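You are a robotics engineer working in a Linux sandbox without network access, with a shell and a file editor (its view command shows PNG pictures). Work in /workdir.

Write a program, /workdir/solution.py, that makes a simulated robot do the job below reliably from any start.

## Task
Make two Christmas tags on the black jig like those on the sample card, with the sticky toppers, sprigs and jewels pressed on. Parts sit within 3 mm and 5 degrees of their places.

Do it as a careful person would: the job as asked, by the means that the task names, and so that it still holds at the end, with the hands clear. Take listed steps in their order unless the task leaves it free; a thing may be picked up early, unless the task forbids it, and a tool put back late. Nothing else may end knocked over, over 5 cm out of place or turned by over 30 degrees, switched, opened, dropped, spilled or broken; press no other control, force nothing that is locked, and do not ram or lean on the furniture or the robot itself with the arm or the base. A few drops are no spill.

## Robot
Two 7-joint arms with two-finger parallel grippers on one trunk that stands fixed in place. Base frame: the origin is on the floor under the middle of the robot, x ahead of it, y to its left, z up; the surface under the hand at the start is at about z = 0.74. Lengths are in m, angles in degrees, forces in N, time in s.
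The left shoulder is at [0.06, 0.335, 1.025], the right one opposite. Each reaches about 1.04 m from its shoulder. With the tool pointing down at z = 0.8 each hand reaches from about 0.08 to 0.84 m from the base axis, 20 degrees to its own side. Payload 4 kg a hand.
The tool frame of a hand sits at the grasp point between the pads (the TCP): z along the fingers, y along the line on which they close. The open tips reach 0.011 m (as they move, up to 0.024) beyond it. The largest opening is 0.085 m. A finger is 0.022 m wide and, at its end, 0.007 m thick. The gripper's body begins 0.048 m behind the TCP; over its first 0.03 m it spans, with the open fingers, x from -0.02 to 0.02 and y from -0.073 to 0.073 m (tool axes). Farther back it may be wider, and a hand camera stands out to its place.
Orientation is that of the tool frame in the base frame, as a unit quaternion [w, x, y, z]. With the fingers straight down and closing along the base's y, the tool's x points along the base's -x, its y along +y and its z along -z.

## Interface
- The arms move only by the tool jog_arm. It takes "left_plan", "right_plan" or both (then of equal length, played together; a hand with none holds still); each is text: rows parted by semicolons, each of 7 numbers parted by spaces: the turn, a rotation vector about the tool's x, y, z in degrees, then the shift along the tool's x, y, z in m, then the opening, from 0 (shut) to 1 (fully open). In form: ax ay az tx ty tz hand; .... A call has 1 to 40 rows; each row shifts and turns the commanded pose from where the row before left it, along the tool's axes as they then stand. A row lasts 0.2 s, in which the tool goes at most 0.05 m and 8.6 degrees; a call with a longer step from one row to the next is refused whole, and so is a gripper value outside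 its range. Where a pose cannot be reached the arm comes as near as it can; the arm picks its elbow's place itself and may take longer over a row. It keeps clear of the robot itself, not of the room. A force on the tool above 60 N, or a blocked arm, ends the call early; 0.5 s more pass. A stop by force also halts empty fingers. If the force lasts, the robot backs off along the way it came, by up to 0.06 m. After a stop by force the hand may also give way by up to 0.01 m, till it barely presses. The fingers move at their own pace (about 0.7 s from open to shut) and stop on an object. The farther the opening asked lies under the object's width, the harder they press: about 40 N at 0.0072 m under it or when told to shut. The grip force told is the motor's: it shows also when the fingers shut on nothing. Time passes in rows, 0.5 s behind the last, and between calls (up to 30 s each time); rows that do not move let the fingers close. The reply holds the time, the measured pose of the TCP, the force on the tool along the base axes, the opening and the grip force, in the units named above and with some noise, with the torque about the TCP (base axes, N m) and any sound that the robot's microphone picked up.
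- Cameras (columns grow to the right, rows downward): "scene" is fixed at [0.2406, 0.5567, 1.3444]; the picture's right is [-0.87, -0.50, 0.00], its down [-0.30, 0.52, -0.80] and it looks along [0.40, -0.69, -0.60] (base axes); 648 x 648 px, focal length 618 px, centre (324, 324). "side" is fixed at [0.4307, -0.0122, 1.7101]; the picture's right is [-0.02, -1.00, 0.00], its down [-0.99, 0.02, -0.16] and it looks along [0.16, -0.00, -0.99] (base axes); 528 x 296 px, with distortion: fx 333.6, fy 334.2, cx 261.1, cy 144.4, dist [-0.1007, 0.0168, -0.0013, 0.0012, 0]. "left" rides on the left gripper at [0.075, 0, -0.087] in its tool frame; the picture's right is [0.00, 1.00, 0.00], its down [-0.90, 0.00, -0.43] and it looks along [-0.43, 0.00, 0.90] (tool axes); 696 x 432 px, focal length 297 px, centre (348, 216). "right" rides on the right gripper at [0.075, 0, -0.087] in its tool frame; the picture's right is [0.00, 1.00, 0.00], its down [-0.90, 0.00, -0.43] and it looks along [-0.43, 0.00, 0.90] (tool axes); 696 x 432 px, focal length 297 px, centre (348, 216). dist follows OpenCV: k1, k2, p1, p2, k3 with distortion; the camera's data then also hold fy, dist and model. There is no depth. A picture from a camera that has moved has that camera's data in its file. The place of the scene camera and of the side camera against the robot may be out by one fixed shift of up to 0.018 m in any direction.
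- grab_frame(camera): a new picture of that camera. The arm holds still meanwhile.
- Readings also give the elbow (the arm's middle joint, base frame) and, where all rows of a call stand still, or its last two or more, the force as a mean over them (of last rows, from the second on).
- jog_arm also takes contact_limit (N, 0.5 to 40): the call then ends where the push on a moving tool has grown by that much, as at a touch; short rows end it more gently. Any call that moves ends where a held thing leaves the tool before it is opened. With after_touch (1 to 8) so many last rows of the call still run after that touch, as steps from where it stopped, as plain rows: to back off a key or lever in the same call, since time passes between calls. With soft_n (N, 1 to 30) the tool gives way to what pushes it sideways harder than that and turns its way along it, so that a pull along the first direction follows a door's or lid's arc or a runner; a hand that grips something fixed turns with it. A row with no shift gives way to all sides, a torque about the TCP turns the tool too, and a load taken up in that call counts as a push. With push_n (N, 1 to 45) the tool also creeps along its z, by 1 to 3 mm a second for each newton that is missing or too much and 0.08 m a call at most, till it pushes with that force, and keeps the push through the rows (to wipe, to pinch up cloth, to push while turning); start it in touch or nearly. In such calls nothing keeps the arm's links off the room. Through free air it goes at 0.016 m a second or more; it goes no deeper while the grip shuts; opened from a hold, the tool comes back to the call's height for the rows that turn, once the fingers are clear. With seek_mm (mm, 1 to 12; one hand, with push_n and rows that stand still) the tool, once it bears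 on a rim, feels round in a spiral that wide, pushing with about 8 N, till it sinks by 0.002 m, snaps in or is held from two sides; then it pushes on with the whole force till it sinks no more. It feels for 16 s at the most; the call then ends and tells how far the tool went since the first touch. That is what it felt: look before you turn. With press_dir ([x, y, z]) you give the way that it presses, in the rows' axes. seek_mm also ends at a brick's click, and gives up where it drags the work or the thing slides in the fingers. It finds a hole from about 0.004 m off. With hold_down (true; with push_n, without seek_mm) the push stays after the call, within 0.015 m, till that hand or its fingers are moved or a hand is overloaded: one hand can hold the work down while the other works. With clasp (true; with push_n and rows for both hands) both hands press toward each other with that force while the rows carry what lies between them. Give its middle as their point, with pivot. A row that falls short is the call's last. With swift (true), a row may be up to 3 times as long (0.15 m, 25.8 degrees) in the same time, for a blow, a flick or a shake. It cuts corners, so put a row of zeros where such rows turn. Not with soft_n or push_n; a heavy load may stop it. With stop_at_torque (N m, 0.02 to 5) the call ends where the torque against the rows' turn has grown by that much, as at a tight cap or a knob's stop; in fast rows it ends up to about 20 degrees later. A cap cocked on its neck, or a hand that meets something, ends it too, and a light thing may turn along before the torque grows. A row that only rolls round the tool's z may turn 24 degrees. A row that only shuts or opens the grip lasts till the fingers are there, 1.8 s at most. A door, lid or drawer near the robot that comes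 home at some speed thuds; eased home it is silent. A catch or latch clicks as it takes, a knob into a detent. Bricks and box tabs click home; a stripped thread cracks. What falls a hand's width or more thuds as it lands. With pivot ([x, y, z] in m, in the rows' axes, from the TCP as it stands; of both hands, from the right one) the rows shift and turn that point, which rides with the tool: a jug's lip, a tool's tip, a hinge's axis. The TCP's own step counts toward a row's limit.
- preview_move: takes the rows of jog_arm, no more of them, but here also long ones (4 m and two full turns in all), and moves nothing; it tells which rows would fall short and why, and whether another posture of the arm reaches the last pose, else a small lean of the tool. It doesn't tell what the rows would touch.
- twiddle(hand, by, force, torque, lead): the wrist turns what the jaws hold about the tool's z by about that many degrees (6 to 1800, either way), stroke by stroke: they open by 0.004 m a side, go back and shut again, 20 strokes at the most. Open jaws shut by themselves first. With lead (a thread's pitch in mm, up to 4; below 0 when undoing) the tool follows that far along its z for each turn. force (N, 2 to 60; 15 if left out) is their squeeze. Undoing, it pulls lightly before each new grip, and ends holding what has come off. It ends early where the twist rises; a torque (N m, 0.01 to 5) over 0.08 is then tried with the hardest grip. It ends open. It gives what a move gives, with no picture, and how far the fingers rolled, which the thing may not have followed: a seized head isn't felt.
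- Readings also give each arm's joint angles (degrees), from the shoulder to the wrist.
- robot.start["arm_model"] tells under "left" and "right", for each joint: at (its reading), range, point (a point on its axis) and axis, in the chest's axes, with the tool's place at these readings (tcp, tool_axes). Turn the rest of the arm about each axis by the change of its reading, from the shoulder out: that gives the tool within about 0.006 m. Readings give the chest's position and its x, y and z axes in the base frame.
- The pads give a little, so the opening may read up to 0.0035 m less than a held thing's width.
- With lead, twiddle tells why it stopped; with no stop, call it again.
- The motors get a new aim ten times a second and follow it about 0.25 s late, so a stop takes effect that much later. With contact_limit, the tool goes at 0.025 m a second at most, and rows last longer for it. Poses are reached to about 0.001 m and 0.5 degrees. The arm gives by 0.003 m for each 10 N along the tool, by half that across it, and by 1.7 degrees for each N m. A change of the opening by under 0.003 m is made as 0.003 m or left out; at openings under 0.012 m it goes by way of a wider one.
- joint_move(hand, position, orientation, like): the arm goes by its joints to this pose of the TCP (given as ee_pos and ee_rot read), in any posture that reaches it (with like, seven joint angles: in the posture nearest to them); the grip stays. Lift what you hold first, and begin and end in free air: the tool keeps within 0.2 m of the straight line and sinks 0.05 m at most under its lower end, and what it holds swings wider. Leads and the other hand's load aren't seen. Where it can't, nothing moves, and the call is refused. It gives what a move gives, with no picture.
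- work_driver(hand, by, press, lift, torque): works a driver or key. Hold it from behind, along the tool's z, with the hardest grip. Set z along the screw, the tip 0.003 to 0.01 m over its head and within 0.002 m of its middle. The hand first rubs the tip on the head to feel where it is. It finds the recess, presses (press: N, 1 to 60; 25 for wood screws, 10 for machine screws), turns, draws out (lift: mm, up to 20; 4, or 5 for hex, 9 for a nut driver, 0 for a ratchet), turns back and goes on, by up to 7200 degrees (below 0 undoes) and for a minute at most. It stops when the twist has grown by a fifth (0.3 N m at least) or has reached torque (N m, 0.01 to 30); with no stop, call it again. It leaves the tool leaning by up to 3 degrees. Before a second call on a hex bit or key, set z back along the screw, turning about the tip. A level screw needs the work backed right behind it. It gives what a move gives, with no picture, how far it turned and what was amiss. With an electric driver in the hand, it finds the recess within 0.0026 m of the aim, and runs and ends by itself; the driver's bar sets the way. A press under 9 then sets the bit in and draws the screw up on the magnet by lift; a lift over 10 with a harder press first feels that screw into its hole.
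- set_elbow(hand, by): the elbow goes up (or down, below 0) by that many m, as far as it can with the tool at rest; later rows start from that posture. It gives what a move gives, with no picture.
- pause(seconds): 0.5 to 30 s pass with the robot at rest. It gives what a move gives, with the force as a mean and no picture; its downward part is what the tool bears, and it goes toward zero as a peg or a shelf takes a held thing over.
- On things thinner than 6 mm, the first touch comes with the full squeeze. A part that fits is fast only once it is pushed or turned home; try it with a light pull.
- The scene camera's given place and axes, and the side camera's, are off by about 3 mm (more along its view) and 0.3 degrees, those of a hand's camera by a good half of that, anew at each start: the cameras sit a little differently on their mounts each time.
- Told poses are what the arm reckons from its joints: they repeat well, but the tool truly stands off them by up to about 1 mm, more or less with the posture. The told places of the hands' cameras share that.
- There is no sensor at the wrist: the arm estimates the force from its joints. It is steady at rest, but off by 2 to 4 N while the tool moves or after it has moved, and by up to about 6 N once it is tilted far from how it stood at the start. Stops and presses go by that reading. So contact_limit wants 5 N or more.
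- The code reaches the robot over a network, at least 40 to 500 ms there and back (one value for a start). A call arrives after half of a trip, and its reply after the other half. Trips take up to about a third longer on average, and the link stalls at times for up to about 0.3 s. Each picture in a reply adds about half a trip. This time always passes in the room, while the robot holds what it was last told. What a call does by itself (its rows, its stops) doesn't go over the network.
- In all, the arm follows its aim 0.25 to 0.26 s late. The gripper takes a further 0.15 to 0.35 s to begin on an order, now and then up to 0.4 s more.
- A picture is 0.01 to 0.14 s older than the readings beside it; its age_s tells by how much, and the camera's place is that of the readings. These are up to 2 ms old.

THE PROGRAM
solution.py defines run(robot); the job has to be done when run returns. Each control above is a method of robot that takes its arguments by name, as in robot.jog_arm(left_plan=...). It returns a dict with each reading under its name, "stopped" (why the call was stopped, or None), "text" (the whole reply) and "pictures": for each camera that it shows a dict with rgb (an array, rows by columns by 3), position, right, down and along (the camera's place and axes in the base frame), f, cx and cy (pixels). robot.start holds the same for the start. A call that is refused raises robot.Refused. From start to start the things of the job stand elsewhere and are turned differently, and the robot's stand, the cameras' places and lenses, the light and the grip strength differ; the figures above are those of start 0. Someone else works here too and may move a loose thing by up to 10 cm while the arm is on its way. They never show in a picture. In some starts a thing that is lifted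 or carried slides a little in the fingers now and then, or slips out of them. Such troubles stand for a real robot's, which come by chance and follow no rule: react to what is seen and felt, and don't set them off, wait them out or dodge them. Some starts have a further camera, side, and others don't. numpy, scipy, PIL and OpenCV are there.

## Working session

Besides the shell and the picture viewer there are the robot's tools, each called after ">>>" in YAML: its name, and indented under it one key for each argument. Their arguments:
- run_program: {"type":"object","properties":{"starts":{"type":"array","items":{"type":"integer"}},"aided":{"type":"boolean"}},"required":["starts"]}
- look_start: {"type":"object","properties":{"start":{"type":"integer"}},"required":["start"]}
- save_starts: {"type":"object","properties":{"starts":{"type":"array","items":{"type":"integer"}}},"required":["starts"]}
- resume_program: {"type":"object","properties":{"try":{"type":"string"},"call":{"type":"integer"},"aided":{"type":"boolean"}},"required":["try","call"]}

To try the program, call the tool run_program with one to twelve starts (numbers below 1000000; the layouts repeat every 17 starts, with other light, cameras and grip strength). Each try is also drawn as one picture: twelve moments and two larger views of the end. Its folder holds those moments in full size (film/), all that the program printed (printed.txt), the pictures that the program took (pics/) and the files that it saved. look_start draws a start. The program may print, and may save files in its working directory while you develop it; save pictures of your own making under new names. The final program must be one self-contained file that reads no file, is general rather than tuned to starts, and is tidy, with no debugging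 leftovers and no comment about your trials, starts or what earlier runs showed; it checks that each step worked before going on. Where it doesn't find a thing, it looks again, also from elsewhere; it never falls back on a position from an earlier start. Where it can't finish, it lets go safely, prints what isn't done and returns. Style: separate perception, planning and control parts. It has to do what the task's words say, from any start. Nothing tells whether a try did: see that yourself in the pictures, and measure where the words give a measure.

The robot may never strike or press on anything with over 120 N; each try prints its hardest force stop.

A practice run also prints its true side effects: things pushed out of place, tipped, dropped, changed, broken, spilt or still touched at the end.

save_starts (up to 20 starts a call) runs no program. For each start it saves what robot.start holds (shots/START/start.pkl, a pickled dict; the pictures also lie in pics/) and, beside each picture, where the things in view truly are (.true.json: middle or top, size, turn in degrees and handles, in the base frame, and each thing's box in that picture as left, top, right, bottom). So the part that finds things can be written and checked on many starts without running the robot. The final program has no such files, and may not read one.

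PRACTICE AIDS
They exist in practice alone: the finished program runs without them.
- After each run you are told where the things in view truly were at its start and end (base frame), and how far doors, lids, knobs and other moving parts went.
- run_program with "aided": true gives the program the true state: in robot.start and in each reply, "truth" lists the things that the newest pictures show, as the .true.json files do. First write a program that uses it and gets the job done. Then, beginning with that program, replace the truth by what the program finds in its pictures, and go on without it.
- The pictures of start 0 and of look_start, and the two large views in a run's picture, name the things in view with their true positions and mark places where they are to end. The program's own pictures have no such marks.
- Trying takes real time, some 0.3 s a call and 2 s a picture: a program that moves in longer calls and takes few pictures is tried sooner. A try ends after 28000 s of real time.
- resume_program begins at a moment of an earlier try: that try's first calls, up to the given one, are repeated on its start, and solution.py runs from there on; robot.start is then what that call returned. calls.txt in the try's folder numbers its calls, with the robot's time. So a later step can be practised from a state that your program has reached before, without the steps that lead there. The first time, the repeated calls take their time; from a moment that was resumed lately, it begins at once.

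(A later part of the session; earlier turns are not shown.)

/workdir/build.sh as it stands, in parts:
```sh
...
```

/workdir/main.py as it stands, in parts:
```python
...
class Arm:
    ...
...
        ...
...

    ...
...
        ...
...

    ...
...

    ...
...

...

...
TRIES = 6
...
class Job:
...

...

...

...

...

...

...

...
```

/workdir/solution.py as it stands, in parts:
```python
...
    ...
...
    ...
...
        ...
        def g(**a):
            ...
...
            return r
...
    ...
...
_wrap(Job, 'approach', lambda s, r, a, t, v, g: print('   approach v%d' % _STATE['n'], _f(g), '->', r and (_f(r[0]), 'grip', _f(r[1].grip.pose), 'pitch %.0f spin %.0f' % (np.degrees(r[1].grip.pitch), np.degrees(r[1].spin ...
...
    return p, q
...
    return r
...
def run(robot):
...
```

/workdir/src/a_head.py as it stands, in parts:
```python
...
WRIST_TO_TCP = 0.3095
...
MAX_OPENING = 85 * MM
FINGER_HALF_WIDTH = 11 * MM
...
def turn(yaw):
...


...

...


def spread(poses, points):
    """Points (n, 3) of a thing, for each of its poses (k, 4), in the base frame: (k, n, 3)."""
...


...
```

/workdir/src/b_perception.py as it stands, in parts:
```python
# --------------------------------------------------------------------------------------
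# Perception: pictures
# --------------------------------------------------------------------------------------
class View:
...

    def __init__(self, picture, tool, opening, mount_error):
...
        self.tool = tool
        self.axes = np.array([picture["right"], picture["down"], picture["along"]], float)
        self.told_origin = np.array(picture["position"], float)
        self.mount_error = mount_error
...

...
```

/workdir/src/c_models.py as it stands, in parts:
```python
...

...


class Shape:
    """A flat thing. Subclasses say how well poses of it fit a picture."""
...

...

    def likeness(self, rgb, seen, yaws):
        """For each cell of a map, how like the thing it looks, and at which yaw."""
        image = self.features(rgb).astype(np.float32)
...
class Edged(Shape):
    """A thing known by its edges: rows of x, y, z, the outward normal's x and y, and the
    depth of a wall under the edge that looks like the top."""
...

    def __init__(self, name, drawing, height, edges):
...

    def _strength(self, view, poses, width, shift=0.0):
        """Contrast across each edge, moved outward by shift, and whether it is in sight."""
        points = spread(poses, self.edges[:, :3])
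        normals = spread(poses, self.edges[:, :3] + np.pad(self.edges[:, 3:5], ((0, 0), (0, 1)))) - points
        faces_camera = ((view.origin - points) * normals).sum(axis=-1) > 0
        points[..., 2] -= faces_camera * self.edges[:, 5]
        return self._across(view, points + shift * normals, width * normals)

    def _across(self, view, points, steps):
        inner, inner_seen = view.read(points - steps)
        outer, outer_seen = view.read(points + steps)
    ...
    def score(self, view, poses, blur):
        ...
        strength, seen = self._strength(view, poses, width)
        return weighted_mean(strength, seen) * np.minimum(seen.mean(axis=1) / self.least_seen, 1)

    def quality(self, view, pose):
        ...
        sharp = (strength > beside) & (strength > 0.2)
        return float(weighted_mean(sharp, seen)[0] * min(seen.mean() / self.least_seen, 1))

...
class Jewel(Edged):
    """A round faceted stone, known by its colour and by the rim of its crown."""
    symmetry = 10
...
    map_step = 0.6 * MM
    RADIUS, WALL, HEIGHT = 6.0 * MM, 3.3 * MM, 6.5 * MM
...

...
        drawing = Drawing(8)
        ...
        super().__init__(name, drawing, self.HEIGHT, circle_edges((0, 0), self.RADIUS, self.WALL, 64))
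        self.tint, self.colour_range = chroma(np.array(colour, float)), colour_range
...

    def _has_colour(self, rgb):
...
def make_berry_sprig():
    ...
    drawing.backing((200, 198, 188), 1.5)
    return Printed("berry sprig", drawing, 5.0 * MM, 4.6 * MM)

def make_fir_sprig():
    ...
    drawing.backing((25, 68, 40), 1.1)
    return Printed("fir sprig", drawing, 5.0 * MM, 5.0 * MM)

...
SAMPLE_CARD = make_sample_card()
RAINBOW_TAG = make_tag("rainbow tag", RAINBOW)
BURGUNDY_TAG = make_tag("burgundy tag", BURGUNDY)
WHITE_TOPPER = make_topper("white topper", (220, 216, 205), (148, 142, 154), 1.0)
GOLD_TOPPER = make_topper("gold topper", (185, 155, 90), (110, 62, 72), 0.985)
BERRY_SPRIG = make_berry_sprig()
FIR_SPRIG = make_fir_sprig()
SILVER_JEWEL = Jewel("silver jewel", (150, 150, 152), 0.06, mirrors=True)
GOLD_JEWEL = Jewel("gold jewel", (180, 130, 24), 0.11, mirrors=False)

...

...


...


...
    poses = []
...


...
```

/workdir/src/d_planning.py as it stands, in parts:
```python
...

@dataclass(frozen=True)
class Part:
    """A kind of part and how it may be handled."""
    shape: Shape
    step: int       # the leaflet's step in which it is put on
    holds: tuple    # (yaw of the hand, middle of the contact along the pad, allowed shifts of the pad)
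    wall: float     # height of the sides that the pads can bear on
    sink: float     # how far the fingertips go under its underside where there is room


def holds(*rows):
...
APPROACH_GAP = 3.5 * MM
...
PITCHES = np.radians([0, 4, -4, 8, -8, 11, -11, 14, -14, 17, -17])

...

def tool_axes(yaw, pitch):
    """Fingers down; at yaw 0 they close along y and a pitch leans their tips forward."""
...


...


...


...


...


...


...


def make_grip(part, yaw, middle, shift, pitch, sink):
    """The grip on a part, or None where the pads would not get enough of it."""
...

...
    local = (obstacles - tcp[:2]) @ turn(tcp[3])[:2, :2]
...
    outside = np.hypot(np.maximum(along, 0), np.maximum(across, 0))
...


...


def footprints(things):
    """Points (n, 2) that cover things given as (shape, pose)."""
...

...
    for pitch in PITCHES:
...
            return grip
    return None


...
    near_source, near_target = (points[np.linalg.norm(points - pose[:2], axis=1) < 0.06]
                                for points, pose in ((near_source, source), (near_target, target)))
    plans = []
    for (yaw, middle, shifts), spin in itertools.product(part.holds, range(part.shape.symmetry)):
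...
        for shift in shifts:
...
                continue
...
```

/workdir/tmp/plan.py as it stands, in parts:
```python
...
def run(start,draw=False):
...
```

View /workdir/tmp/m.png

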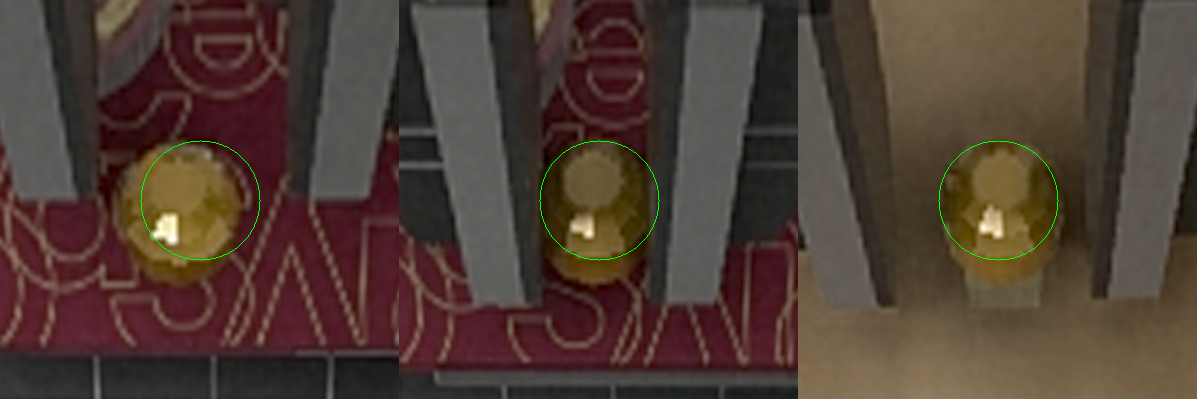

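```bash
cd /workdir && python - <<'E'
p='/workdir/src/c_models.py'; s=open(p).read()
a=s.index('    def _strength(self, view, poses, width, shift=0.0):\n        """The wall mirrors'); b=s.index('    def likeness(self, rgb, seen, yaws):\n        ring =')
s=s[:a]+'''    def _strength(self, view, poses, width, shift=0.0):
        """Like Edged's, along the outline that the stone has from this camera."""
        places = np.atleast_2d(poses)[:, None, :3]
        ray = places[0, 0] - view.origin
        normals = np.pad(self.edges[:, 3:5], ((0, 0), (0, 1)))
        spans = self.profile[:, 0] - np.outer(normals @ ray / ray[2], self.profile[:, 1])
        radius, z = self.profile[np.argmax(spans, axis=1)].T
        return self._across(view, places + (radius[:, None] + shift) * normals + z[:, None] * UP, width * normals)

'''+s[b:]
s=s.replace("def __init__(self, name, colour, colour_range):","def __init__(self, name, colour, colour_range, mirrors):")
s=s.replace('''        self.tint, self.colour_range = chroma(np.array(colour, float)), colour_range
''','''        self.tint, self.colour_range = chroma(np.array(colour, float)), colour_range
        self.profile = self.PROFILE[1:] if mirrors else self.PROFILE  # a mirroring wall looks like the ground
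''')
s=s.replace("(150, 150, 152), 0.06)","(150, 150, 152), 0.06, mirrors=True)").replace("(180, 130, 24), 0.11)","(180, 130, 24), 0.11, mirrors=False)")
s=s.replace('''    depth of a wall under the edge that looks like the top."""
''','''    depth of a wall under the edge that looks like the top."""
    least_seen = 0.3
''').replace("np.minimum(seen.mean(axis=1) / 0.3, 1)","np.minimum(seen.mean(axis=1) / self.least_seen, 1)").replace("min(seen.mean() / 0.3, 1)","min(seen.mean() / self.least_seen, 1)")
s=s.replace('''    symmetry = 10
''','''    symmetry = 10
    least_seen = 0.45
''')
s=s.replace("    good = 0.6\n","")
s=s.rstrip('\n')+'''


def along_sight(view, shape, pose, z):
    """The pose at height z in which the shape would be seen where it is seen at pose."""
    ray = pose[:3] + 0.7 * shape.height * UP - view.origin
    return pose + np.r_[ray * (z - pose[2]) / ray[2], 0]


def triangulate(shape, sightings):
    """The pose, height included, of a shape seen as (view, pose) from two or more places."""
    lift = 0.7 * shape.height * UP
    rays = [pose[:3] + lift - view.origin for view, pose in sightings]
    flatten = [np.eye(3) - np.outer(ray, ray) / (ray @ ray) for ray in rays]
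    meeting = np.linalg.solve(sum(flatten), sum(m @ view.origin for m, (view, _) in zip(flatten, sightings)))
    start = np.r_[meeting - lift, sightings[-1][1][3]]
    return refine(shape, [view for view, _ in sightings], start, 0.4 * MM, free_height=True)


def lies_on(card, pose):
    """Whether pose is over the sample card."""
    return bool(np.all(np.abs(relative(card, pose)[:2]) < SAMPLE_CARD.outline.max(axis=0) - 8 * MM))


'''
open(p,'w').write(s)

p='/workdir/src/d_planning.py'; s=open(p).read()
a=s.index('def within_reach'); b=s.index('def make_grip')
s=s[:a]+'''def beyond_reach(side, pose, pitch):
    """The level vector by which pose lies beyond the reach of the left (1) or right (-1) arm."""
    wrist = pose[:3] - WRIST_TO_TCP * tool_axes(pose[3], pitch)[:, 2] - SHOULDER * [1, side, 1]
    out = np.hypot(wrist[0], wrist[1])
    return wrist * [1, 1, 0] * max(1 - np.sqrt(WRIST_REACH ** 2 - wrist[2] ** 2) / out, 0)


def least_pitch(side, pose):
    """The smallest pitch that brings the hand as near to pose as any does."""
    pitches = np.radians([0, 5, -5, 10, -10, 15, -15, 20, -20, 25, -25])
    return min(pitches, key=lambda pitch: np.linalg.norm(beyond_reach(side, pose, pitch)) + 0.08 * abs(pitch))


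def bearing(side, point):
    """The direction in which an arm stretches to reach point."""
    return np.arctan2(point[1] - side * SHOULDER[1], point[0] - SHOULDER[0])


def unwound(side, yaw):
    """The yaw on the one turn that this arm's wrist has: mostly to its own side."""
    return side * (wrap(side * yaw - np.radians(125)) + np.radians(125))


def easy_yaw(side, point):
    """A yaw that looks ahead and keeps the wrist off its stop."""
    return side * max(side * bearing(side, point) + np.radians(12), 0)


def awkwardness(side, tcp):
    """A cost for turning the hand far from ahead, or toward the wrist's stop."""
    past_stop = side * (bearing(side, tcp) - unwound(side, tcp[3]))
    return 0.5 * unwound(side, tcp[3]) ** 2 + 25 * max(past_stop, 0)


'''+s[b:]
a=s.index('def finger_clearance'); b=s.index('def footprints')
s=s[:a]+'''def finger_room(tcp, grip, gap, obstacles):
    """How far each finger, opened by gap, stays from obstacles (n, 2); below 0 where it meets them."""
    local = (obstacles - tcp[:2]) @ turn(tcp[3])[:2, :2]
    along = np.abs(local[:, :1] - (tip_reach(grip.width) - 3 * MM) * np.sin(grip.pitch)) - FINGER_HALF_WIDTH
    half = (FINGER_THICKNESS + gap) / 2
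    across = np.abs(local[:, 1:] * [1, -1] - grip.width / 2 - half) - half
    outside = np.hypot(np.maximum(along, 0), np.maximum(across, 0))
    return np.min(outside + np.minimum(np.maximum(along, across), 0), axis=0, initial=np.inf)


def crowding(tcp, grip, gap, obstacles):
    """A cost for fingers that come near obstacles."""
    return float(np.sum(np.maximum(3.5 - finger_room(tcp, grip, gap, obstacles) / MM, 0) ** 2))


'''+s[b:]
a=s.index('def plan_grips')
s=s[:a]+'''def reachable_grip(part, side, ends, hold, sink):
    """The most upright grip of this hold with which the arm reaches the part at all of ends."""
    for pitch in PITCHES:
        grip = make_grip(part, *hold, pitch, sink)
        if grip and not any(beyond_reach(side, compose(end, grip.pose) + REACH_MARGIN, pitch).any() for end in ends):
            return grip
    return None


def plan_transfers(part, side, source, target, near_source, near_target, raised):
    """Ways for an arm to take a part from source to target past obstacles, best first.
    raised tells that the part lies on its pedestal, with room under its edges."""
    near_source, near_target = (points[np.linalg.norm(points - pose[:2], axis=1) < 0.06]
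                                for points, pose in ((near_source, source), (near_target, target)))
    plans = []
    for (yaw, middle, shifts), spin in itertools.product(part.holds, range(part.shape.symmetry)):
        spun = source + [0, 0, 0, 2 * np.pi * spin / part.shape.symmetry]
        for shift in shifts:
            grip = reachable_grip(part, side, (spun, target), (yaw, middle, shift), part.sink * raised)
            if grip is None:
                continue
            taking = compose(spun, grip.pose)
            cost = (30 * abs(grip.pitch) + 0.5 * abs(shift) / MM + 2 * (spin != 0) + awkwardness(side, taking)
                    + crowding(taking, grip, APPROACH_GAP, near_source))
            for dodge in (0, -DODGE, DODGE):
                offset = np.r_[turn(yaw) @ [0, dodge, 0], 0]
                laying = compose(compose(target, offset), grip.pose)
                extra = 2 * (dodge != 0) + awkwardness(side, laying) + crowding(laying, grip, RELEASE_GAP, near_target)
                plans.append((cost + extra, Transfer(grip, spun[3] - source[3], offset)))
    return [plan for _, plan in sorted(plans, key=lambda item: item[0])]


'''
s=s.replace('''def tool_axes''','''@dataclass
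class Transfer:
    """A grip, the turn that a jewel is taken to have when gripped, and a small offset from
    the part's place that makes room for the fingers."""
    grip: Grip
    spin: float
    offset: np.ndarray


def tool_axes''')
s=s.replace('''RELEASE_GAP = 2 * MM
''','''RELEASE_GAP = 1.8 * MM
DODGE = 0.7 * MM
REACH_MARGIN = MM * np.array([4, 0, 20, 0])
''')
s=s.replace('''    return Rotation.from_euler("ZY", [yaw, -pitch]).as_matrix() @ np.diag([-1.0, 1.0, -1.0])''','''    cos, sin = np.cos(pitch), np.sin(pitch)
    return turn(yaw) @ np.array([[-cos, 0, sin], [0, 1, 0], [-sin, 0, -cos]])''')
open(p,'w').write(s)
p='/workdir/src/a_head.py'; s=open(p).read()
s=s.replace('''    return Rotation.from_rotvec([0, 0, yaw]).as_matrix()''','''    cos, sin = np.cos(yaw), np.sin(yaw)
    return np.array([[cos, -sin, 0], [sin, cos, 0], [0, 0, 1]])''')
s=s.replace("WRIST_REACH = 0.718","WRIST_REACH = 0.721")
s=s.replace('''def spread(''','''def inverse(pose):
    return relative(pose, np.zeros(4))


def spread(''')
open(p,'w').write(s)
p='/workdir/src/b_perception.py'; s=open(p).read()
s=s.replace('''    def __init__(self, picture, tool, opening, mount_error):
        self.tool = tool
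''','''    def __init__(self, picture, tool, opening, mount_error):
        """tool is the TCP's place and axes; mount_error is the camera's offset from its told place, in tool axes."""
        self.tool = tool
''')
open(p,'w').write(s)
E
cat > src/e_control.py <<'E'
# --------------------------------------------------------------------------------------
# Control
# --------------------------------------------------------------------------------------

class Arm:
    """One arm with its gripper and camera. side is 1 for the left and -1 for the right."""
    ROWS_PER_CALL = 40
    ROW_TURN = np.radians(8)
    CLEAR_HEIGHT = TABLE + 0.085
    TOUCH = 6.0

    def __init__(self, robot, side):
        self.robot, self.side = robot, side
        self.name = "left" if side > 0 else "right"
        self.height_error = 0.0
        self.mount_error = np.zeros(3)
        self.reading = robot.start
        self.aim = self.tool
        self.opening = MAX_OPENING
        self.held_width = None

    @property
    def tool(self):
        """The measured place and axes of the TCP."""
        w, x, y, z = self.reading[self.name + "_ee_rot"]
        place = np.array(self.reading[self.name + "_ee_pos"]) - self.height_error * UP
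        return place, Rotation.from_quat([x, y, z, w]).as_matrix()

    @staticmethod
    def _stance(tool):
        """Pose and pitch for a place and axes."""
        place, axes = tool
        return np.r_[place, np.arctan2(-axes[0, 1], axes[1, 1])], -np.arcsin(axes[2, 0])

    @property
    def pose(self):
        return self._stance(self.tool)[0]

    @property
    def pitch(self):
        return self._stance(self.aim)[1]

    @property
    def width(self):
        return self.reading[self.name + "_grip_width"]

    def _path(self, stops, step):
        """Places and axes, a row apart, from the aim through stops, each a pose and a pitch."""
        path, (pose, pitch) = [], self._stance(self.aim)
        here = np.r_[pose[:3], unwound(self.side, pose[3]), pitch]
        for pose, pitch in stops:
            there = np.r_[pose[:3], unwound(self.side, pose[3]), pitch]
            count = max(np.linalg.norm(there[:3] - here[:3]) / step, np.linalg.norm(there[3:] - here[3:]) / self.ROW_TURN)
            for point in np.linspace(here, there, int(count) + 2)[1:]:
                path.append((point[:3] - beyond_reach(self.side, point[:4], point[4]), tool_axes(*point[3:])))
            here = there
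        return path

    def _plan(self, path):
        rows = []
        for (start, axes), (end, end_axes) in zip([self.aim] + path, path):
            spin = Rotation.from_matrix(axes.T @ end_axes).as_rotvec(degrees=True)
            rows.append(" ".join(f"{value:.6f}" for value in (*spin, *(end - start) @ axes, self.opening / MAX_OPENING)))
        return {self.name + "_plan": ";".join(rows)}

    def _play(self, path, **options):
        """Run a path. Returns whether it ran to its end."""
        for first in range(0, len(path), self.ROWS_PER_CALL):
            piece = path[first:first + self.ROWS_PER_CALL]
            self.reading = self.robot.jog_arm(**self._plan(piece), **options)
            self.aim = piece[-1]
            if self.reading["stopped"] or np.linalg.norm(self.tool[0] - self.aim[0]) > 4 * MM:
                self.aim = self.tool
                return False
        return True

    def move(self, *stops, step=0.03):
        """Go through stops in free air and come to rest."""
        path = self._path(stops, step)
        arrived = self._play(path + path[-1:])
        if self.held_width is not None and not self.holding():
            raise Trouble("it slipped from the fingers")
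        if not arrived:
            raise Trouble(f"the {self.name} arm did not get there ({self.reading['stopped']})")

    def can_reach(self, stops):
        path = self._path(stops, 0.1)
        path = path[::-(len(path) // self.ROWS_PER_CALL + 1)][::-1]
        return "fall short" not in self.robot.preview_move(**self._plan(path))["text"]

    def route(self, pose, pitch, height=CLEAR_HEIGHT):
        """Stops that lead up to height, across, and down to pose."""
        here, own_pitch = self._stance(self.aim)
        stops = [(np.r_[here[:2], height, here[3]], own_pitch)] if here[2] < height - 1 * MM else []
        if pose[2] < height:
            stops.append((np.r_[pose[:2], height, pose[3]], pitch))
        return stops + [(pose, pitch)]

    def travel(self, pose, opening=None):
        """Take the empty hand to pose, as upright as its reach allows."""
        self.rise_to(self.CLEAR_HEIGHT)
        self.opening = self.opening if opening is None else opening
        self.move(*self.route(pose, least_pitch(self.side, pose)))

    def rise_to(self, z, step=0.015):
        pose, pitch = self._stance(self.aim)
        if pose[2] < z - 1 * MM:
            self.move((np.r_[pose[:2], z, pose[3]], pitch), step=step)

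    def settle(self, pose, tolerance=0.4 * MM):
        """Nudge the aim till the measured pose is at pose."""
        for _ in range(3):
            error = pose - self.pose
            if np.abs(error[:3]).max() < tolerance and abs(wrap(error[3])) < np.radians(0.6):
                return
            aim, pitch = self._stance(self.aim)
            self.move((aim + np.r_[error[:3], wrap(error[3])], pitch), step=0.004)

    def feel_down(self, z, step=1 * MM, force=TOUCH):
        """Lower the TCP toward z. Returns whether something stopped it."""
        aim, pitch = self._stance(self.aim)
        return not self._play(self._path([(aim + [0, 0, z - self.pose[2], 0], pitch)], step), contact_limit=force)

    def push(self, force, rows):
        """Bear down for some rows, then draw back. Returns the force and the TCP's height reached."""
        self.reading = self.robot.jog_arm(**self._plan([self.aim] * rows), push_n=force)
        reached, z = self.reading[self.name + "_wrist_force"][2], self.pose[2]
        self.aim = (self.tool[0] - reached * ARM_GIVE * UP, self.aim[1])
        self._play(self._path([(self._stance(self.aim)[0] + [0, 0, 0.025, 0], self.pitch)], 0.008))
        self.aim = self.tool
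        return reached, z

    def set_opening(self, opening):
        self.opening = float(np.clip(opening, 0, MAX_OPENING))
        self._play([self.aim])

    def grasp(self, width):
        """Close on a thing of this width. Returns whether such a thing is held."""
        self.set_opening(width - SQUEEZE)
        self.held_width = self.width
        return abs(self.width - width) < 3 * MM and self.holding()

    def holding(self):
        return self.width > self.opening + 1 * MM and self.reading[self.name + "_grip_force"] > 4

    def release(self, gap=RELEASE_GAP):
        if self.held_width is not None:
            opening, self.held_width = self.held_width + 2 * gap, None
            self.set_opening(opening)

    def look(self):
        picture = dict(self.robot.grab_frame(camera=self.name)["pictures"][self.name])
        picture["position"] = np.array(picture["position"]) - self.height_error * UP
        return View(picture, self.tool, self.width, self.mount_error)

    def look_from(self, pose):
        self.travel(pose, MAX_OPENING)
        return self.look()

    def set_height(self, error):
        """Take in that the arm's heights read this much too high."""
        self.height_error += error
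        self.aim = (self.aim[0] - error * UP, self.aim[1])

    @property
    def parking(self):
        return np.array([0.42, 0.38 * self.side, 1.0, np.radians(40) * self.side])

    def park(self):
        if apart(self.pose, self.parking) > 0.02:
            self.travel(self.parking)

    def unfold(self):
        """Go to the parking place in the elbow-out posture that unwound() counts on."""
        axes = tool_axes(self.parking[3], 0)
        x, y, z, w = Rotation.from_matrix(axes).as_quat()
        try:
            self.reading = self.robot.joint_move(hand=self.name, position=self.parking[:3].tolist(),
                                                 orientation=[w, x, y, z], like=ELBOW_OUT)
            self.aim = self.tool
        except self.robot.Refused:
            self.park()


E
python - <<'E'
p='/workdir/src/a_head.py'; s=open(p).read()
s=s.replace('''MAX_OPENING =''','''ELBOW_OUT = [-45, 28, -62, 98, 25, 75, 125]
ARM_GIVE = 0.35 * MM  # for each newton along the tool
SQUEEZE = 4.5 * MM
MAX_OPENING =''')
open(p,'w').write(s)
E
cat > src/f_job.py <<'E'
# --------------------------------------------------------------------------------------
# The job
# --------------------------------------------------------------------------------------

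SURE, LIKELY = 0.55, 0.38
PRESS_FORCE = 18.0
TRIES = 6
LEVELS = TABLE + np.array([PEDESTAL_TOP, 11 * MM, 0])
LOOSE_SHAPES = list(dict.fromkeys(part.shape for part in TAGS + sum(TRIMMINGS.values(), [])))


@dataclass(eq=False)
class Task:
    """One part to put in its place: a tag on its pad, or a trimming on its tag."""
    part: Part
    base: "Task"        # the task of the tag under it; None for a tag
    place: np.ndarray   # in the frame of the tag, or of the jig
    pose: np.ndarray = None
    done: bool = False

    def __str__(self):
        return self.part.shape.name + (f" on the {self.base}" if self.base else "")


class Job:
    def __init__(self, robot):
        self.robot = robot
        self.arms = {side: Arm(robot, side) for side in (1, -1)}
        self.jig = self.card = None
        self.tasks = []
        self.board_yaw = {1: 0.0, -1: 0.0}
        self.last_held_at = None

    def arm(self, side):
        """The arm of this side, with the other one out of its way."""
        self.arms[-side].park()
        return self.arms[side]

    def side_of(self, point):
        return 1 if point[1] > self.jig[1] else -1

    def target(self, task):
        return compose(task.base.pose if task.base else self.jig, task.place)

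    # ---- Getting to know the bench ----

    def find_fixture(self, shape, spots):
        """Look down on spots in turn till the shape is seen."""
        for x, y in spots:
            arm = self.arm(1 if y > 0 else -1)
            view = arm.look_from(np.array([x, y, TABLE + 0.22, easy_yaw(arm.side, (x, y))]))
            found = search(shape, view, np.array([x + 0.05, y, TABLE, 0]), 0.22, np.radians(32))
            if found and found[0][1] > SURE:
                return found[0][0]
        raise Trouble(f"the {shape.name} was not found")

    def calibrate(self, arm):
        """Learn the arm's height error by touching a pad, and its camera's place from views of
        the jig with the hand turned different ways."""
        pad = compose(self.jig, [0, arm.side * PAD_OFFSET, PAD_TOP + tip_reach(0), 0])
        arm.travel(pad + [0, 0, 0.025, 0], 0)
        if not arm.feel_down(pad[2] - 0.02, step=4 * MM):
            raise Trouble("the jig was not felt")
        arm.rise_to(arm.pose[2] + 3 * MM)
        if not arm.feel_down(arm.pose[2] - 6 * MM):
            raise Trouble("the jig was not felt")
        arm.set_height(arm.pose[2] - pad[2])

        rows, places, yaws = [], [], []
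        for yaw in np.radians([0, 180, 90, 135, 45]):
            view = arm.look_from(self.jig + [0, 0, 0.125, arm.side * yaw])
            pose = refine(JIG, [view], track(JIG, view, self.jig, reach=12 * MM, swing=np.radians(3))[0], free_height=True)
            if JIG.quality(view, pose) > SURE:
                rows.append(np.c_[-view.tool[1], np.eye(3)[:, :2]])
                places.append(pose[:3] - TABLE * UP)
                yaws.append(pose[3])
            if len(rows) == 2:
                solution = np.linalg.lstsq(np.vstack(rows), np.concatenate(places), rcond=None)[0]
                arm.mount_error = solution[:3]
                self.jig = np.r_[solution[3:], TABLE, np.mean(yaws)]
                return
        raise Trouble("the jig was not seen clearly")

    def read_sample(self, tag):
        """Add the tasks for one tag, with the places that its trimmings have on the sample."""
        kinds = TRIMMINGS[tag.shape]
        guess = compose(self.card, SAMPLE_TAGS[tag.shape])
        arm, views = self.arm(self.side_of(guess)), []
        for yaw, dy in [(180, 0), (0, 0), (180, 0.04), (0, 0.04), (0, -0.04), (180, -0.04)]:
            views.append(arm.look_from(np.r_[guess[:2] + [0, dy], TABLE + 0.09, np.radians(yaw)]))
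            if len(views) < 2:
                continue
            poses = agreed_poses(tag.shape, views, guess, 0.02, 1)
            if not poses:
                continue
            found = {part.shape: agreed_poses(part.shape, views, poses[0] + [0, 0, tag.shape.height, 0], 0.05,
                                              kinds.count(part)) for part in dict.fromkeys(kinds)}
            if all(found.values()):
                pad = np.array([0, np.sign(relative(self.card, poses[0])[1]) * PAD_OFFSET, PAD_TOP, 0])
                base = Task(tag, None, pad)
                self.tasks += [base] + [Task(part, base, relative(poses[0], found[part.shape].pop())) for part in kinds]
                return
        raise Trouble(f"the sample of the {tag.shape.name} could not be read")

    def prepare(self):
        for arm in self.arms.values():
            arm.unfold()
        self.jig = self.find_fixture(JIG, [(0.55, -0.02), (0.5, 0.15), (0.5, -0.2), (0.65, 0.1), (0.4, -0.05)])
        spots = self.jig[:2] + [(0.08, 0), (0.08, 0.08), (0.08, -0.08), (0, 0.2), (0, -0.2)]
        self.card = self.find_fixture(SAMPLE_CARD, spots)
        for tag in TAGS[::-1]:
            self.calibrate(self.arm(self.side_of(compose(self.card, SAMPLE_TAGS[tag.shape]))))
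            self.read_sample(tag)

    # ---- Finding a loose part ----

    def is_free(self, shape, view, pose):
        """Whether a sighting is of a loose part: on the bench, not of the sample, and not laid already."""
        if relative(self.jig, pose)[0] > BENCH_DEPTH or lies_on(self.card, along_sight(view, shape, pose, TABLE + CARD_TOP)):
            return False
        laid = [task.pose for task in self.tasks if task.part.shape is shape and task.pose is not None]
        return all(apart(along_sight(view, shape, pose, other[2]), other) > 6 * MM for other in laid)

    def sightings(self, shape, side):
        """Yield (arm, view, pose) wherever the shape seems to lie, looking from more and more places."""
        spots = [compose(self.jig, [x, side * y, 0, 0]) for x, y in SEARCH_SPOTS]
        if self.last_held_at is not None:
            spots.insert(0, self.last_held_at)
        for spot in spots:
            arm = self.arm(side if abs(spot[1] - self.jig[1]) < 0.06 else self.side_of(spot))
            view = arm.look_from(np.r_[spot[:2], TABLE + 0.15, arm.side * np.pi / 2])
            tried = []
            for levels, yaw_range in ((LEVELS[:1], np.radians(24)), (LEVELS, np.pi)):
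                found = [item for z in levels
                         for item in search(shape, view, np.r_[spot[:2], z, self.board_yaw[side]], 0.2, yaw_range, 6)]
                for pose, quality in sorted(found, key=lambda item: -item[1]):
                    level = along_sight(view, shape, pose, TABLE)
                    if quality > LIKELY and self.is_free(shape, view, pose) and all(apart(level, p) > 5 * MM for p in tried):
                        tried.append(level)
                        yield arm, view, pose

    def plan(self, arm, task, source, neighbours):
        """The best transfer that the arm can make, or None."""
        target, raised = self.target(task), abs(source[2] - LEVELS[0]) < 1 * MM
        laid = [(other.part.shape, other.pose) for other in self.tasks if other.base and other.pose is not None]
        fixed = np.vstack([footprints(laid)] + [pin_footprints(compose(self.jig, [0, y, 0, 0])) for y in (-PAD_OFFSET, PAD_OFFSET)])
        refused = []
        for plan in plan_transfers(task.part, arm.side, source, target, np.vstack([fixed, neighbours]), fixed, raised):
            ends = [compose(end, plan.grip.pose) for end in (source + [0, 0, 0, plan.spin], target)]
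            yaws = np.array([end[3] for end in ends])
            if any(np.abs(wrap(yaws - other)).max() < np.radians(10) for other in refused):
                continue
            if arm.can_reach([(end + [0, 0, z, 0], plan.grip.pitch) for end in ends for z in (0.02, 0, 0.02)]):
                return plan
            refused.append(yaws)
            if len(refused) > 12:
                break
        return None

    def approach(self, arm, task, view, guess):
        """Hover over a sighting and look again. Returns the part's pose and a plan, or None."""
        shape = task.part.shape
        neighbours = footprints((other, pose) for other in LOOSE_SHAPES
                                for pose, quality in search(other, view, np.r_[guess[:2], LEVELS[0], guess[3]], 0.09)
                                if quality > SURE and apart(pose, guess) > shape.radius / 2 + 6 * MM)
        plan = self.plan(arm, task, guess, neighbours)
        if plan is None:
            return None
        self.hover(arm, plan, guess)
        close = arm.look()
        found = [item for z in LEVELS for item in search(shape, close, along_sight(view, shape, guess, z), 12 * MM, np.radians(8), 1)]
        if not found:
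            return None
        pose = triangulate(shape, [(view, guess), (close, max(found, key=lambda item: item[1])[0])])
        if (shape.quality(close, pose) < SURE or shape.quality(view, pose) < LIKELY
                or not TABLE - 4 * MM < pose[2] < LEVELS[0] + 9 * MM or not self.is_free(shape, close, pose)):
            return None
        if abs(pose[2] - LEVELS[0]) < 2 * MM:
            pose = refine(shape, [close], along_sight(close, shape, pose, LEVELS[0]), 0.4 * MM)
        if abs(pose[2] - guess[2]) > 1 * MM or pose[2] != LEVELS[0]:
            plan = self.plan(arm, task, pose, neighbours)
        return plan and (pose, plan)

    def hover(self, arm, plan, pose):
        """Bring the opened fingers over a part, clear of anything on a pedestal."""
        tcp = compose(np.r_[pose[:2], LEVELS[0] + 0.02, pose[3] + plan.spin], plan.grip.pose)
        if apart(tcp, arm.pose) > 5 * MM or abs(wrap(tcp[3] - arm.pose[3])) > np.radians(10):
            arm.rise_to(arm.CLEAR_HEIGHT)
            arm.opening = min(plan.grip.width + 2 * APPROACH_GAP, MAX_OPENING)
            arm.move(*arm.route(tcp, plan.grip.pitch))
        else:
            arm.move((tcp, plan.grip.pitch))

    # ---- Handling a part ----

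    def take(self, task):
        """Find the part and grip it. Returns the arm and the plan, with the grip as it came to be."""
        shape, side = task.part.shape, self.side_of(self.target(task))
        for arm, view, guess in self.sightings(shape, side):
            found = self.approach(arm, task, view, guess)
            if found:
                break
        else:
            raise Trouble("it was not found within reach")
        pose, plan = found
        if shape.symmetry == 1 and pose[2] == LEVELS[0]:
            self.board_yaw[side] = pose[3]
        self.hover(arm, plan, pose)
        pose = pose + [0, 0, 0, plan.spin]
        self.last_held_at = pose
        tcp = compose(pose, plan.grip.pose)
        arm.settle(np.r_[tcp[:2], arm.pose[2], tcp[3]], 0.8 * MM)
        if pose[2] == LEVELS[0]:
            if arm.feel_down(tcp[2], step=4 * MM) and arm.pose[2] > tcp[2] + 1.5 * MM:
                raise Trouble("the fingers met something on the way down")
            arm.settle(tcp, 0.6 * MM)
        else:
            lengthening = tip_reach(plan.grip.width) - tip_reach(arm.width)
            arm.feel_down(tcp[2] + 3 * MM, step=4 * MM)
            if arm.feel_down(tcp[2] - 4 * MM):
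                if arm.pose[2] > tcp[2] + 2.5 * MM:
                    raise Trouble("the fingers met something on the way down")
                tcp[2] = arm.pose[2] + lengthening + TIP_CLEARANCE
                pose[2] = tcp[2] - plan.grip.pose[2]
            arm.settle(tcp, 0.3 * MM)
        if not arm.grasp(plan.grip.width):
            raise Trouble("the fingers did not close on it")
        plan.grip.pose = relative(pose, arm.pose)
        return arm, plan

    def sight_in_hand(self, arm, shape, grip):
        """Look at the held part and correct the grip for how it lies between the fingers."""
        view = arm.look()
        expected = compose(arm.pose, inverse(grip.pose))
        pose, quality = track(shape, view, expected, reach=9 * MM, swing=np.radians(15))
        if quality < LIKELY:
            raise Trouble("it was not seen between the fingers")
        grip.pose = relative(pose, arm.pose)

    def lay(self, arm, task, plan):
        """Carry the held part to its place, line it up by sight and set it down."""
        shape, grip = task.part.shape, plan.grip
        target = compose(self.target(task), plan.offset)
        carry = LEVELS[0] + 0.016 + grip.pose[2]
        try:
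            arm.move(*arm.route(compose(target, grip.pose) + [0, 0, 0.011, 0], grip.pitch, carry), step=0.02)
            self.sight_in_hand(arm, shape, grip)
            for dx, dy in MM * np.array([(0, 0), (0, 1), (0, -1), (1, 0), (-1, 0)]):
                aim = target + np.r_[turn(target[3] + grip.pose[3]) @ [dx, dy, 0], 0]
                arm.settle(compose(aim, grip.pose) + [0, 0, 8 * MM, 0])
                tcp = compose(aim, grip.pose)
                arm.feel_down(tcp[2] + 3 * MM, step=2 * MM)
                if arm.pose[2] < tcp[2] + 4 * MM and task.base:
                    self.sight_in_hand(arm, shape, grip)
                    tcp = compose(aim, grip.pose)
                    arm.settle(tcp + [0, 0, 3 * MM, 0])
                arm.feel_down(tcp[2] - 3 * MM)
                if not arm.holding():
                    raise Trouble("it slipped from the fingers")
                if arm.pose[2] < tcp[2] + (2.5 if task.base else 1.5) * MM:
                    break
                arm.rise_to(tcp[2] + 8 * MM)
            else:
                raise Trouble("it would not go down in its place")
        finally:
            self.last_held_at = arm.pose
        arm.release()

    def inspect(self, arm, task):
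        """Look at the task's place. Sets the poses of the tag and the part; returns whether it is there."""
        target = self.target(task)
        for dy, yaw in ((0, 0), (0.03, 0), (0, np.pi / 2), (0, np.pi)):
            tag = task.base or task
            middle = (self.target(tag) + target) / 2
            view = arm.look_from(np.r_[middle[:2] + [0.03 * np.cos(yaw), dy], TABLE + 0.085, arm.side * yaw])
            pose, quality = track(tag.part.shape, view, self.target(tag), reach=3 * MM, swing=np.radians(3))
            if quality < SURE:
                continue
            if task.base:
                tag.pose = pose
                pose, quality = track(task.part.shape, view, self.target(task))
            if quality > SURE:
                error = relative(self.target(task), pose)
                if np.hypot(*error[:2]) < PLACE_TOLERANCE and abs(error[3]) < TURN_TOLERANCE:
                    task.pose = pose
                    return True
        return False

    def press(self, arm, task):
        """Press a trimming down with the shut fingertips."""
        shape = task.part.shape
        tcp = compose(task.pose, np.r_[shape.cover.mean(axis=0)[:2], shape.height + tip_reach(0), 0])
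        tcp[3] = easy_yaw(arm.side, tcp)
        arm.travel(tcp + [0, 0, 6 * MM, 0], 0)
        if not arm.feel_down(tcp[2] - 3 * MM, step=2 * MM):
            raise Trouble("it was not felt in its place")
        force, z = arm.push(PRESS_FORCE, rows=10)
        if force < 0.6 * PRESS_FORCE or abs(z - tcp[2]) > 2.5 * MM:
            raise Trouble("it could not be pressed flat")

    def let_go(self):
        """Set down what a hand holds, open it and lift it clear."""
        for arm in self.arms.values():
            if arm.held_width is not None and arm.holding():
                arm.feel_down(TABLE + tip_reach(arm.width), step=2 * MM)
            arm.release(APPROACH_GAP)
            arm.rise_to(arm.CLEAR_HEIGHT)

    def carry_out(self, task):
        self.last_held_at = None
        for _ in range(TRIES):
            try:
                if task.pose is None:
                    arm, plan = self.take(task)
                    self.lay(arm, task, plan)
                    if not self.inspect(arm, task):
                        raise Trouble("it is not in its place")
                if task.base:
                    self.press(self.arm(self.side_of(task.pose)), task)
                task.done = True
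                return
            except (Trouble, self.robot.Refused) as trouble:
                print(f"{task}: {trouble}")
                self.let_go()

    def run(self):
        try:
            self.prepare()
            for task in sorted(self.tasks, key=lambda task: task.part.step):
                if task.base is None or task.base.done:
                    self.carry_out(task)
        except (Trouble, self.robot.Refused) as trouble:
            print(f"Stopped: {trouble}")
        self.let_go()
        for arm in self.arms.values():
            arm.park()
        missing = [str(task) for task in self.tasks if not task.done]
        print("Not done: " + ", ".join(missing) if missing or not self.tasks else "Both tags are made.")


def run(robot):
    Job(robot).run()
E
python - <<'E'
p='/workdir/src/c_models.py'; s=open(p).read()
s=s.replace('''def lies_on(''','''def agreed_poses(shape, views, middle, radius, count):
    """The count poses near middle that most of the views bear out, or none."""
    poses = []
    for view in views:
        for pose, _ in search(shape, view, middle, radius, count=count + 2):
            if all(apart(pose, other) > shape.radius / 2 for other in poses):
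                poses.append(refine(shape, views, pose))
    rated = sorted(((sorted(shape.quality(view, pose) for view in views)[-2], k) for k, pose in enumerate(poses)), reverse=True)
    best = [poses[k] for quality, k in rated[:count] if quality > SURE]
    return best if len(best) == count else []


def lies_on(''')
s=s.replace('''class Shape:''','''# Qualities of a match from which on it is trusted, or worth a closer look.
SURE, LIKELY = 0.55, 0.38


class Shape:''')
open(p,'w').write(s)
p='/workdir/src/f_job.py'; s=open(p).read()
s=s.replace("SURE, LIKELY = 0.55, 0.38\n","")
s=s.replace('''TRIES = 6
''','''TRIES = 6
BENCH_DEPTH = 0.26  # beyond the jig's middle stand the leaflets
SEARCH_SPOTS = [(0.04, 0.19), (0.1, 0.27), (-0.04, 0.27), (0.04, 0.08), (-0.08, 0.12), (0.04, -0.05), (0.04, -0.19)]
SAMPLE_TAGS = {RAINBOW_TAG: [0.006, 0.043, CARD_TOP, 0], BURGUNDY_TAG: [0.006, -0.043, CARD_TOP, 0]}
''')
open(p,'w').write(s)
E
cat > dev.py <<'E'


# ======== development logging (not part of the final program) ========
import pickle, time as _time
def _f(p): return None if p is None else '(%.1f %.1f %.1f %.1f)' % (*(np.array(p[:3]) * 1e3), np.degrees(wrap(p[3])))
_STATE = {'n': 0, 'truth': None, 'tag': ''}
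_NAMES = {'berry sprig': 'berry', 'fir sprig': 'fir sprig', 'white topper': 'white joy', 'gold topper': 'gold joy', 'silver jewel': 'silver jewel', 'gold jewel': 'gold jewel', 'rainbow tag': 'thick rainbow', 'burgundy tag': 'thick burgundy'}
def _truth(shape, pose):
    c = [t for t in _STATE['truth'] or [] if _NAMES.get(shape.name, '#') in t['name']]
    if not c: return ''
    t = min(c, key=lambda t: apart(t['centre'], pose))
    return 'TRUE %s z0 %s yaw %s tilt %s' % (t['centre'][:2], t['foot_top_z'][0], t['yaw'] + 90, t['tilt'])
class _Robot:
    def __init__(s, r): s._r = r; s.start = r.start; s.Refused = r.Refused
    def __getattr__(s, k):
        f = getattr(s._r, k)
        def g(**a):
            r = f(**a)
            if k == 'grab_frame': _STATE['truth'] = r.get('truth')
            elif k == 'preview_move':
                if 'fall short' in r['text']: print('      preview:', r['text'][:260].replace('\n', ' '))
            elif r.get('stopped') and 'as much as was asked' not in r['stopped']: print('      STOP t=%s' % r['clock'], r['stopped'])
            return r
        return g
def _wrap(cls, name, after):
    f = getattr(cls, name)
    def g(self, *a, **k):
        r = f(self, *a, **k); after(self, r, *a, **k); return r
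    setattr(cls, name, g)
_look = Arm.look
def _look2(self):
    picture = dict(self.robot.grab_frame(camera=self.name)["pictures"][self.name])
    picture["position"] = np.array(picture["position"]) - self.height_error * UP
    import inspect as _i
    who = [f.function for f in _i.stack()[1:3] if f.function not in ('look_from',)][0]
    _STATE['n'] += 1
    small = dict(picture); small['rgb'] = cv2.imencode('.png', picture['rgb'])[1]
    pickle.dump(dict(picture=small, tool=self.tool, width=self.width, mount=self.mount_error, truth=_STATE['truth'], who=who, task=_STATE['tag'], side=self.side), open('v%03d_%s.pkl' % (_STATE['n'], who), 'wb'))
    return View(picture, self.tool, self.width, self.mount_error)
Arm.look = _look2
_wrap(Job, 'find_fixture', lambda s, r, sh, sp: print(sh.name, _f(r)))
_wrap(Job, 'calibrate', lambda s, r, a: print('calib', a.name, 'h %.1f' % (a.height_error * 1e3), 'mount', (a.mount_error * 1e3).round(1), 'jig', _f(s.jig), 't', a.reading['clock']))
_wrap(Job, 'read_sample', lambda s, r, t: print('sample v%d' % _STATE['n'], [(str(k.part.shape.name), _f(k.place)) for k in s.tasks if (k.base or k).part is t]))
_wrap(Job, 'approach', lambda s, r, a, t, v, g: print('   approach v%d' % _STATE['n'], _f(g), '->', r and (_f(r[0]), 'grip', _f(r[1].grip.pose), 'pitch %.0f spin %.0f' % (np.degrees(r[1].grip.pitch), np.degrees(r[1].spin)), 'off', _f(r[1].offset)), _truth(t.part.shape, g)))
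_wrap(Arm, 'grasp', lambda s, r, w: print('   grasp', r, 'want %.1f got %.1f force %s' % (w * 1e3, s.width * 1e3, s.reading[s.name + '_grip_force']), 'at', _f(s.pose), 'j', s.reading[s.name + '_joint angles']))
_wrap(Arm, 'push', lambda s, r, *a, **k: print('   push %.1f N z %.1f' % (r[0], r[1] * 1e3)))
_wrap(Arm, 'release', lambda s, r, *a, **k: None)
_track, _tri = track, triangulate
def track(shape, view, guess, **k):
    p, q = _track(shape, view, guess, **k)
    print('      track v%d' % _STATE['n'], shape.name, 'rel', _f(relative(guess, p)), 'abs', _f(p), 'q %.2f' % q, _truth(shape, p))
    return p, q
def triangulate(shape, s):
    p = _tri(shape, s); print('      tri', _f(p), 'q', ['%.2f' % shape.quality(v, p) for v, _ in s]); return p
_feel = Arm.feel_down
def _feel2(self, z, **k):
    r = _feel(self, z, **k)
    if r: print('      touch at %.1f (to %.1f)' % (self.pose[2] * 1e3, z * 1e3), _f(self.pose), self.reading[self.name + '_wrist_force'])
    return r
Arm.feel_down = _feel2
_co = Job.carry_out
def _co2(self, task):
    _STATE['tag'] = str(task); print('==', task, _f(self.target(task)), 't', max(a.reading['clock'] for a in self.arms.values()), 'cpu %.0f' % _time.process_time()); _co(self, task)
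Job.carry_out = _co2
def run(robot):
    job = Job(_Robot(robot)); job.run()
    pickle.dump([(str(t), t.place, t.pose) for t in job.tasks], open('tasks.pkl', 'wb'))
E
./build.sh dev.py && python -c "import solution"
```

```text
(no output)
```

>>> run_program:
  starts: [0]
  aided: true

```text
start 0: the program ran to its end; ended at 28 s after 12 calls; force stops 0; side effects: none; picture: runs/007_start0/film.png
truly, at the start (base frame, m): thick rainbow tag middle [0.722, 0.191, 0.763], turned -91.0 degrees; white joy topper middle [0.571, 0.161, 0.765], turned -91.0 degrees; fir sprig middle [0.755, 0.119, 0.765], turned -91.0 degrees; berry sprig middle [0.7, 0.119, 0.765], turned -91.0 degrees; silver jewel middle [0.645, 0.12, 0.765], turned -91.0 degrees; thick burgundy tag middle [0.695, -0.262, 0.763], turned -98.0 degrees; gold joy topper middle [0.552, -0.208, 0.765], turned -98.0 degrees; gold jewel middle [0.74, -0.194, 0.765], turned -98.0 degrees; gold jewel middle [0.686, -0.187, 0.765], turned -98.0 degrees; gold jewel middle [0.631, -0.179, 0.765], turned -98.0 degrees; letter s block middle [0.545, -0.34, 0.752], turned -85.0 degrees; letter r block middle [0.545, -0.405, 0.752], turned -88.0 degrees; letter x block middle [0.625, -0.34, 0.752], turned -93.0 degrees; burgundy trimmings board middle [0.636, -0.22, 0.751], turned -98.0 degrees; red wedge middle [0.625, -0.405, 0.75], turned -90.0 degrees; letter e block middle [0.705, -0.34, 0.752], turned -95.0 degrees
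truly, at the end (base frame, m): thick rainbow tag middle [0.722, 0.191, 0.763], turned -91.0 degrees; white joy topper middle [0.571, 0.161, 0.765], turned -91.0 degrees; fir sprig middle [0.755, 0.119, 0.765], turned -91.0 degrees; berry sprig middle [0.7, 0.119, 0.765], turned -91.0 degrees; silver jewel middle [0.645, 0.12, 0.765], turned -91.0 degrees; thick burgundy tag middle [0.695, -0.262, 0.763], turned -98.0 degrees; gold joy topper middle [0.552, -0.208, 0.765], turned -98.0 degrees; gold jewel middle [0.74, -0.194, 0.765], turned -98.0 degrees; gold jewel middle [0.686, -0.187, 0.765], turned -98.0 degrees; gold jewel middle [0.631, -0.179, 0.765], turned -98.0 degrees; letter r block middle [0.545, -0.405, 0.752], turned -88.0 degrees; letter s block middle [0.545, -0.34, 0.752], turned -85.0 degrees; red album page middle [0.559, 0.33, 0.757], turned -90.0 degrees; red wedge middle [0.625, -0.405, 0.75], turned -90.0 degrees; letter x block middle [0.625, -0.34, 0.752], turned -93.0 degrees; gold album cover middle [0.645, 0.33, 0.757], turned -90.0 degrees
jig (575.4 -22.9 740.0 -0.0)
sample card (735.9 -22.9 740.0 -0.1)
      touch at 779.2 (to 760.0) (577.2 -67.3 779.2 -0.1) [1.0, -2.8, 0.8]
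Stopped: the jig was not felt
Not done:
```

```bash
cd /workdir && cut -c1-420 runs/007_start0/calls.txt
```

```text
1 3.2 s joint_move
2 5.4 s joint_move
3 9.0 s jog_arm
4 9.3 s grab_frame
5 12.5 s jog_arm
6 12.8 s grab_frame
7 16.4 s jog_arm
8 19.0 s jog_arm
9 20.2 s jog_arm
10 22.4 s jog_arm
11 24.2 s jog_arm
12 28.0 s jog_arm
```

```bash
cd /workdir && python - <<'E'
p='dev.py'; s=open(p).read()
s=s.replace('''            r = f(**a)
''','''            r = f(**a)
            _STATE['calls'] = _STATE.get('calls', 0) + (k != 'preview_move')
            h = 'left' if 'left_plan' in a or a.get('hand') == 'left' else 'right'
            if k in ('jog_arm', 'joint_move'):
                rows = a.get(h + '_plan', '').split(';')
                with open('log.txt', 'a') as o: print(_STATE['calls'], r['clock'], h, len(rows), {x: y for x, y in a.items() if 'plan' not in x and k == 'jog_arm'}, r[h + '_ee_pos'], 'F', r[h + '_wrist_force'], 'w', r[h + '_grip_width'], r[h + '_grip_force'], 'j', r[h + '_joint angles'], (r['stopped'] or '')[:90], file=o)
''')
open(p,'w').write(s)
E
./build.sh dev.py
```

```text
(no output)
```

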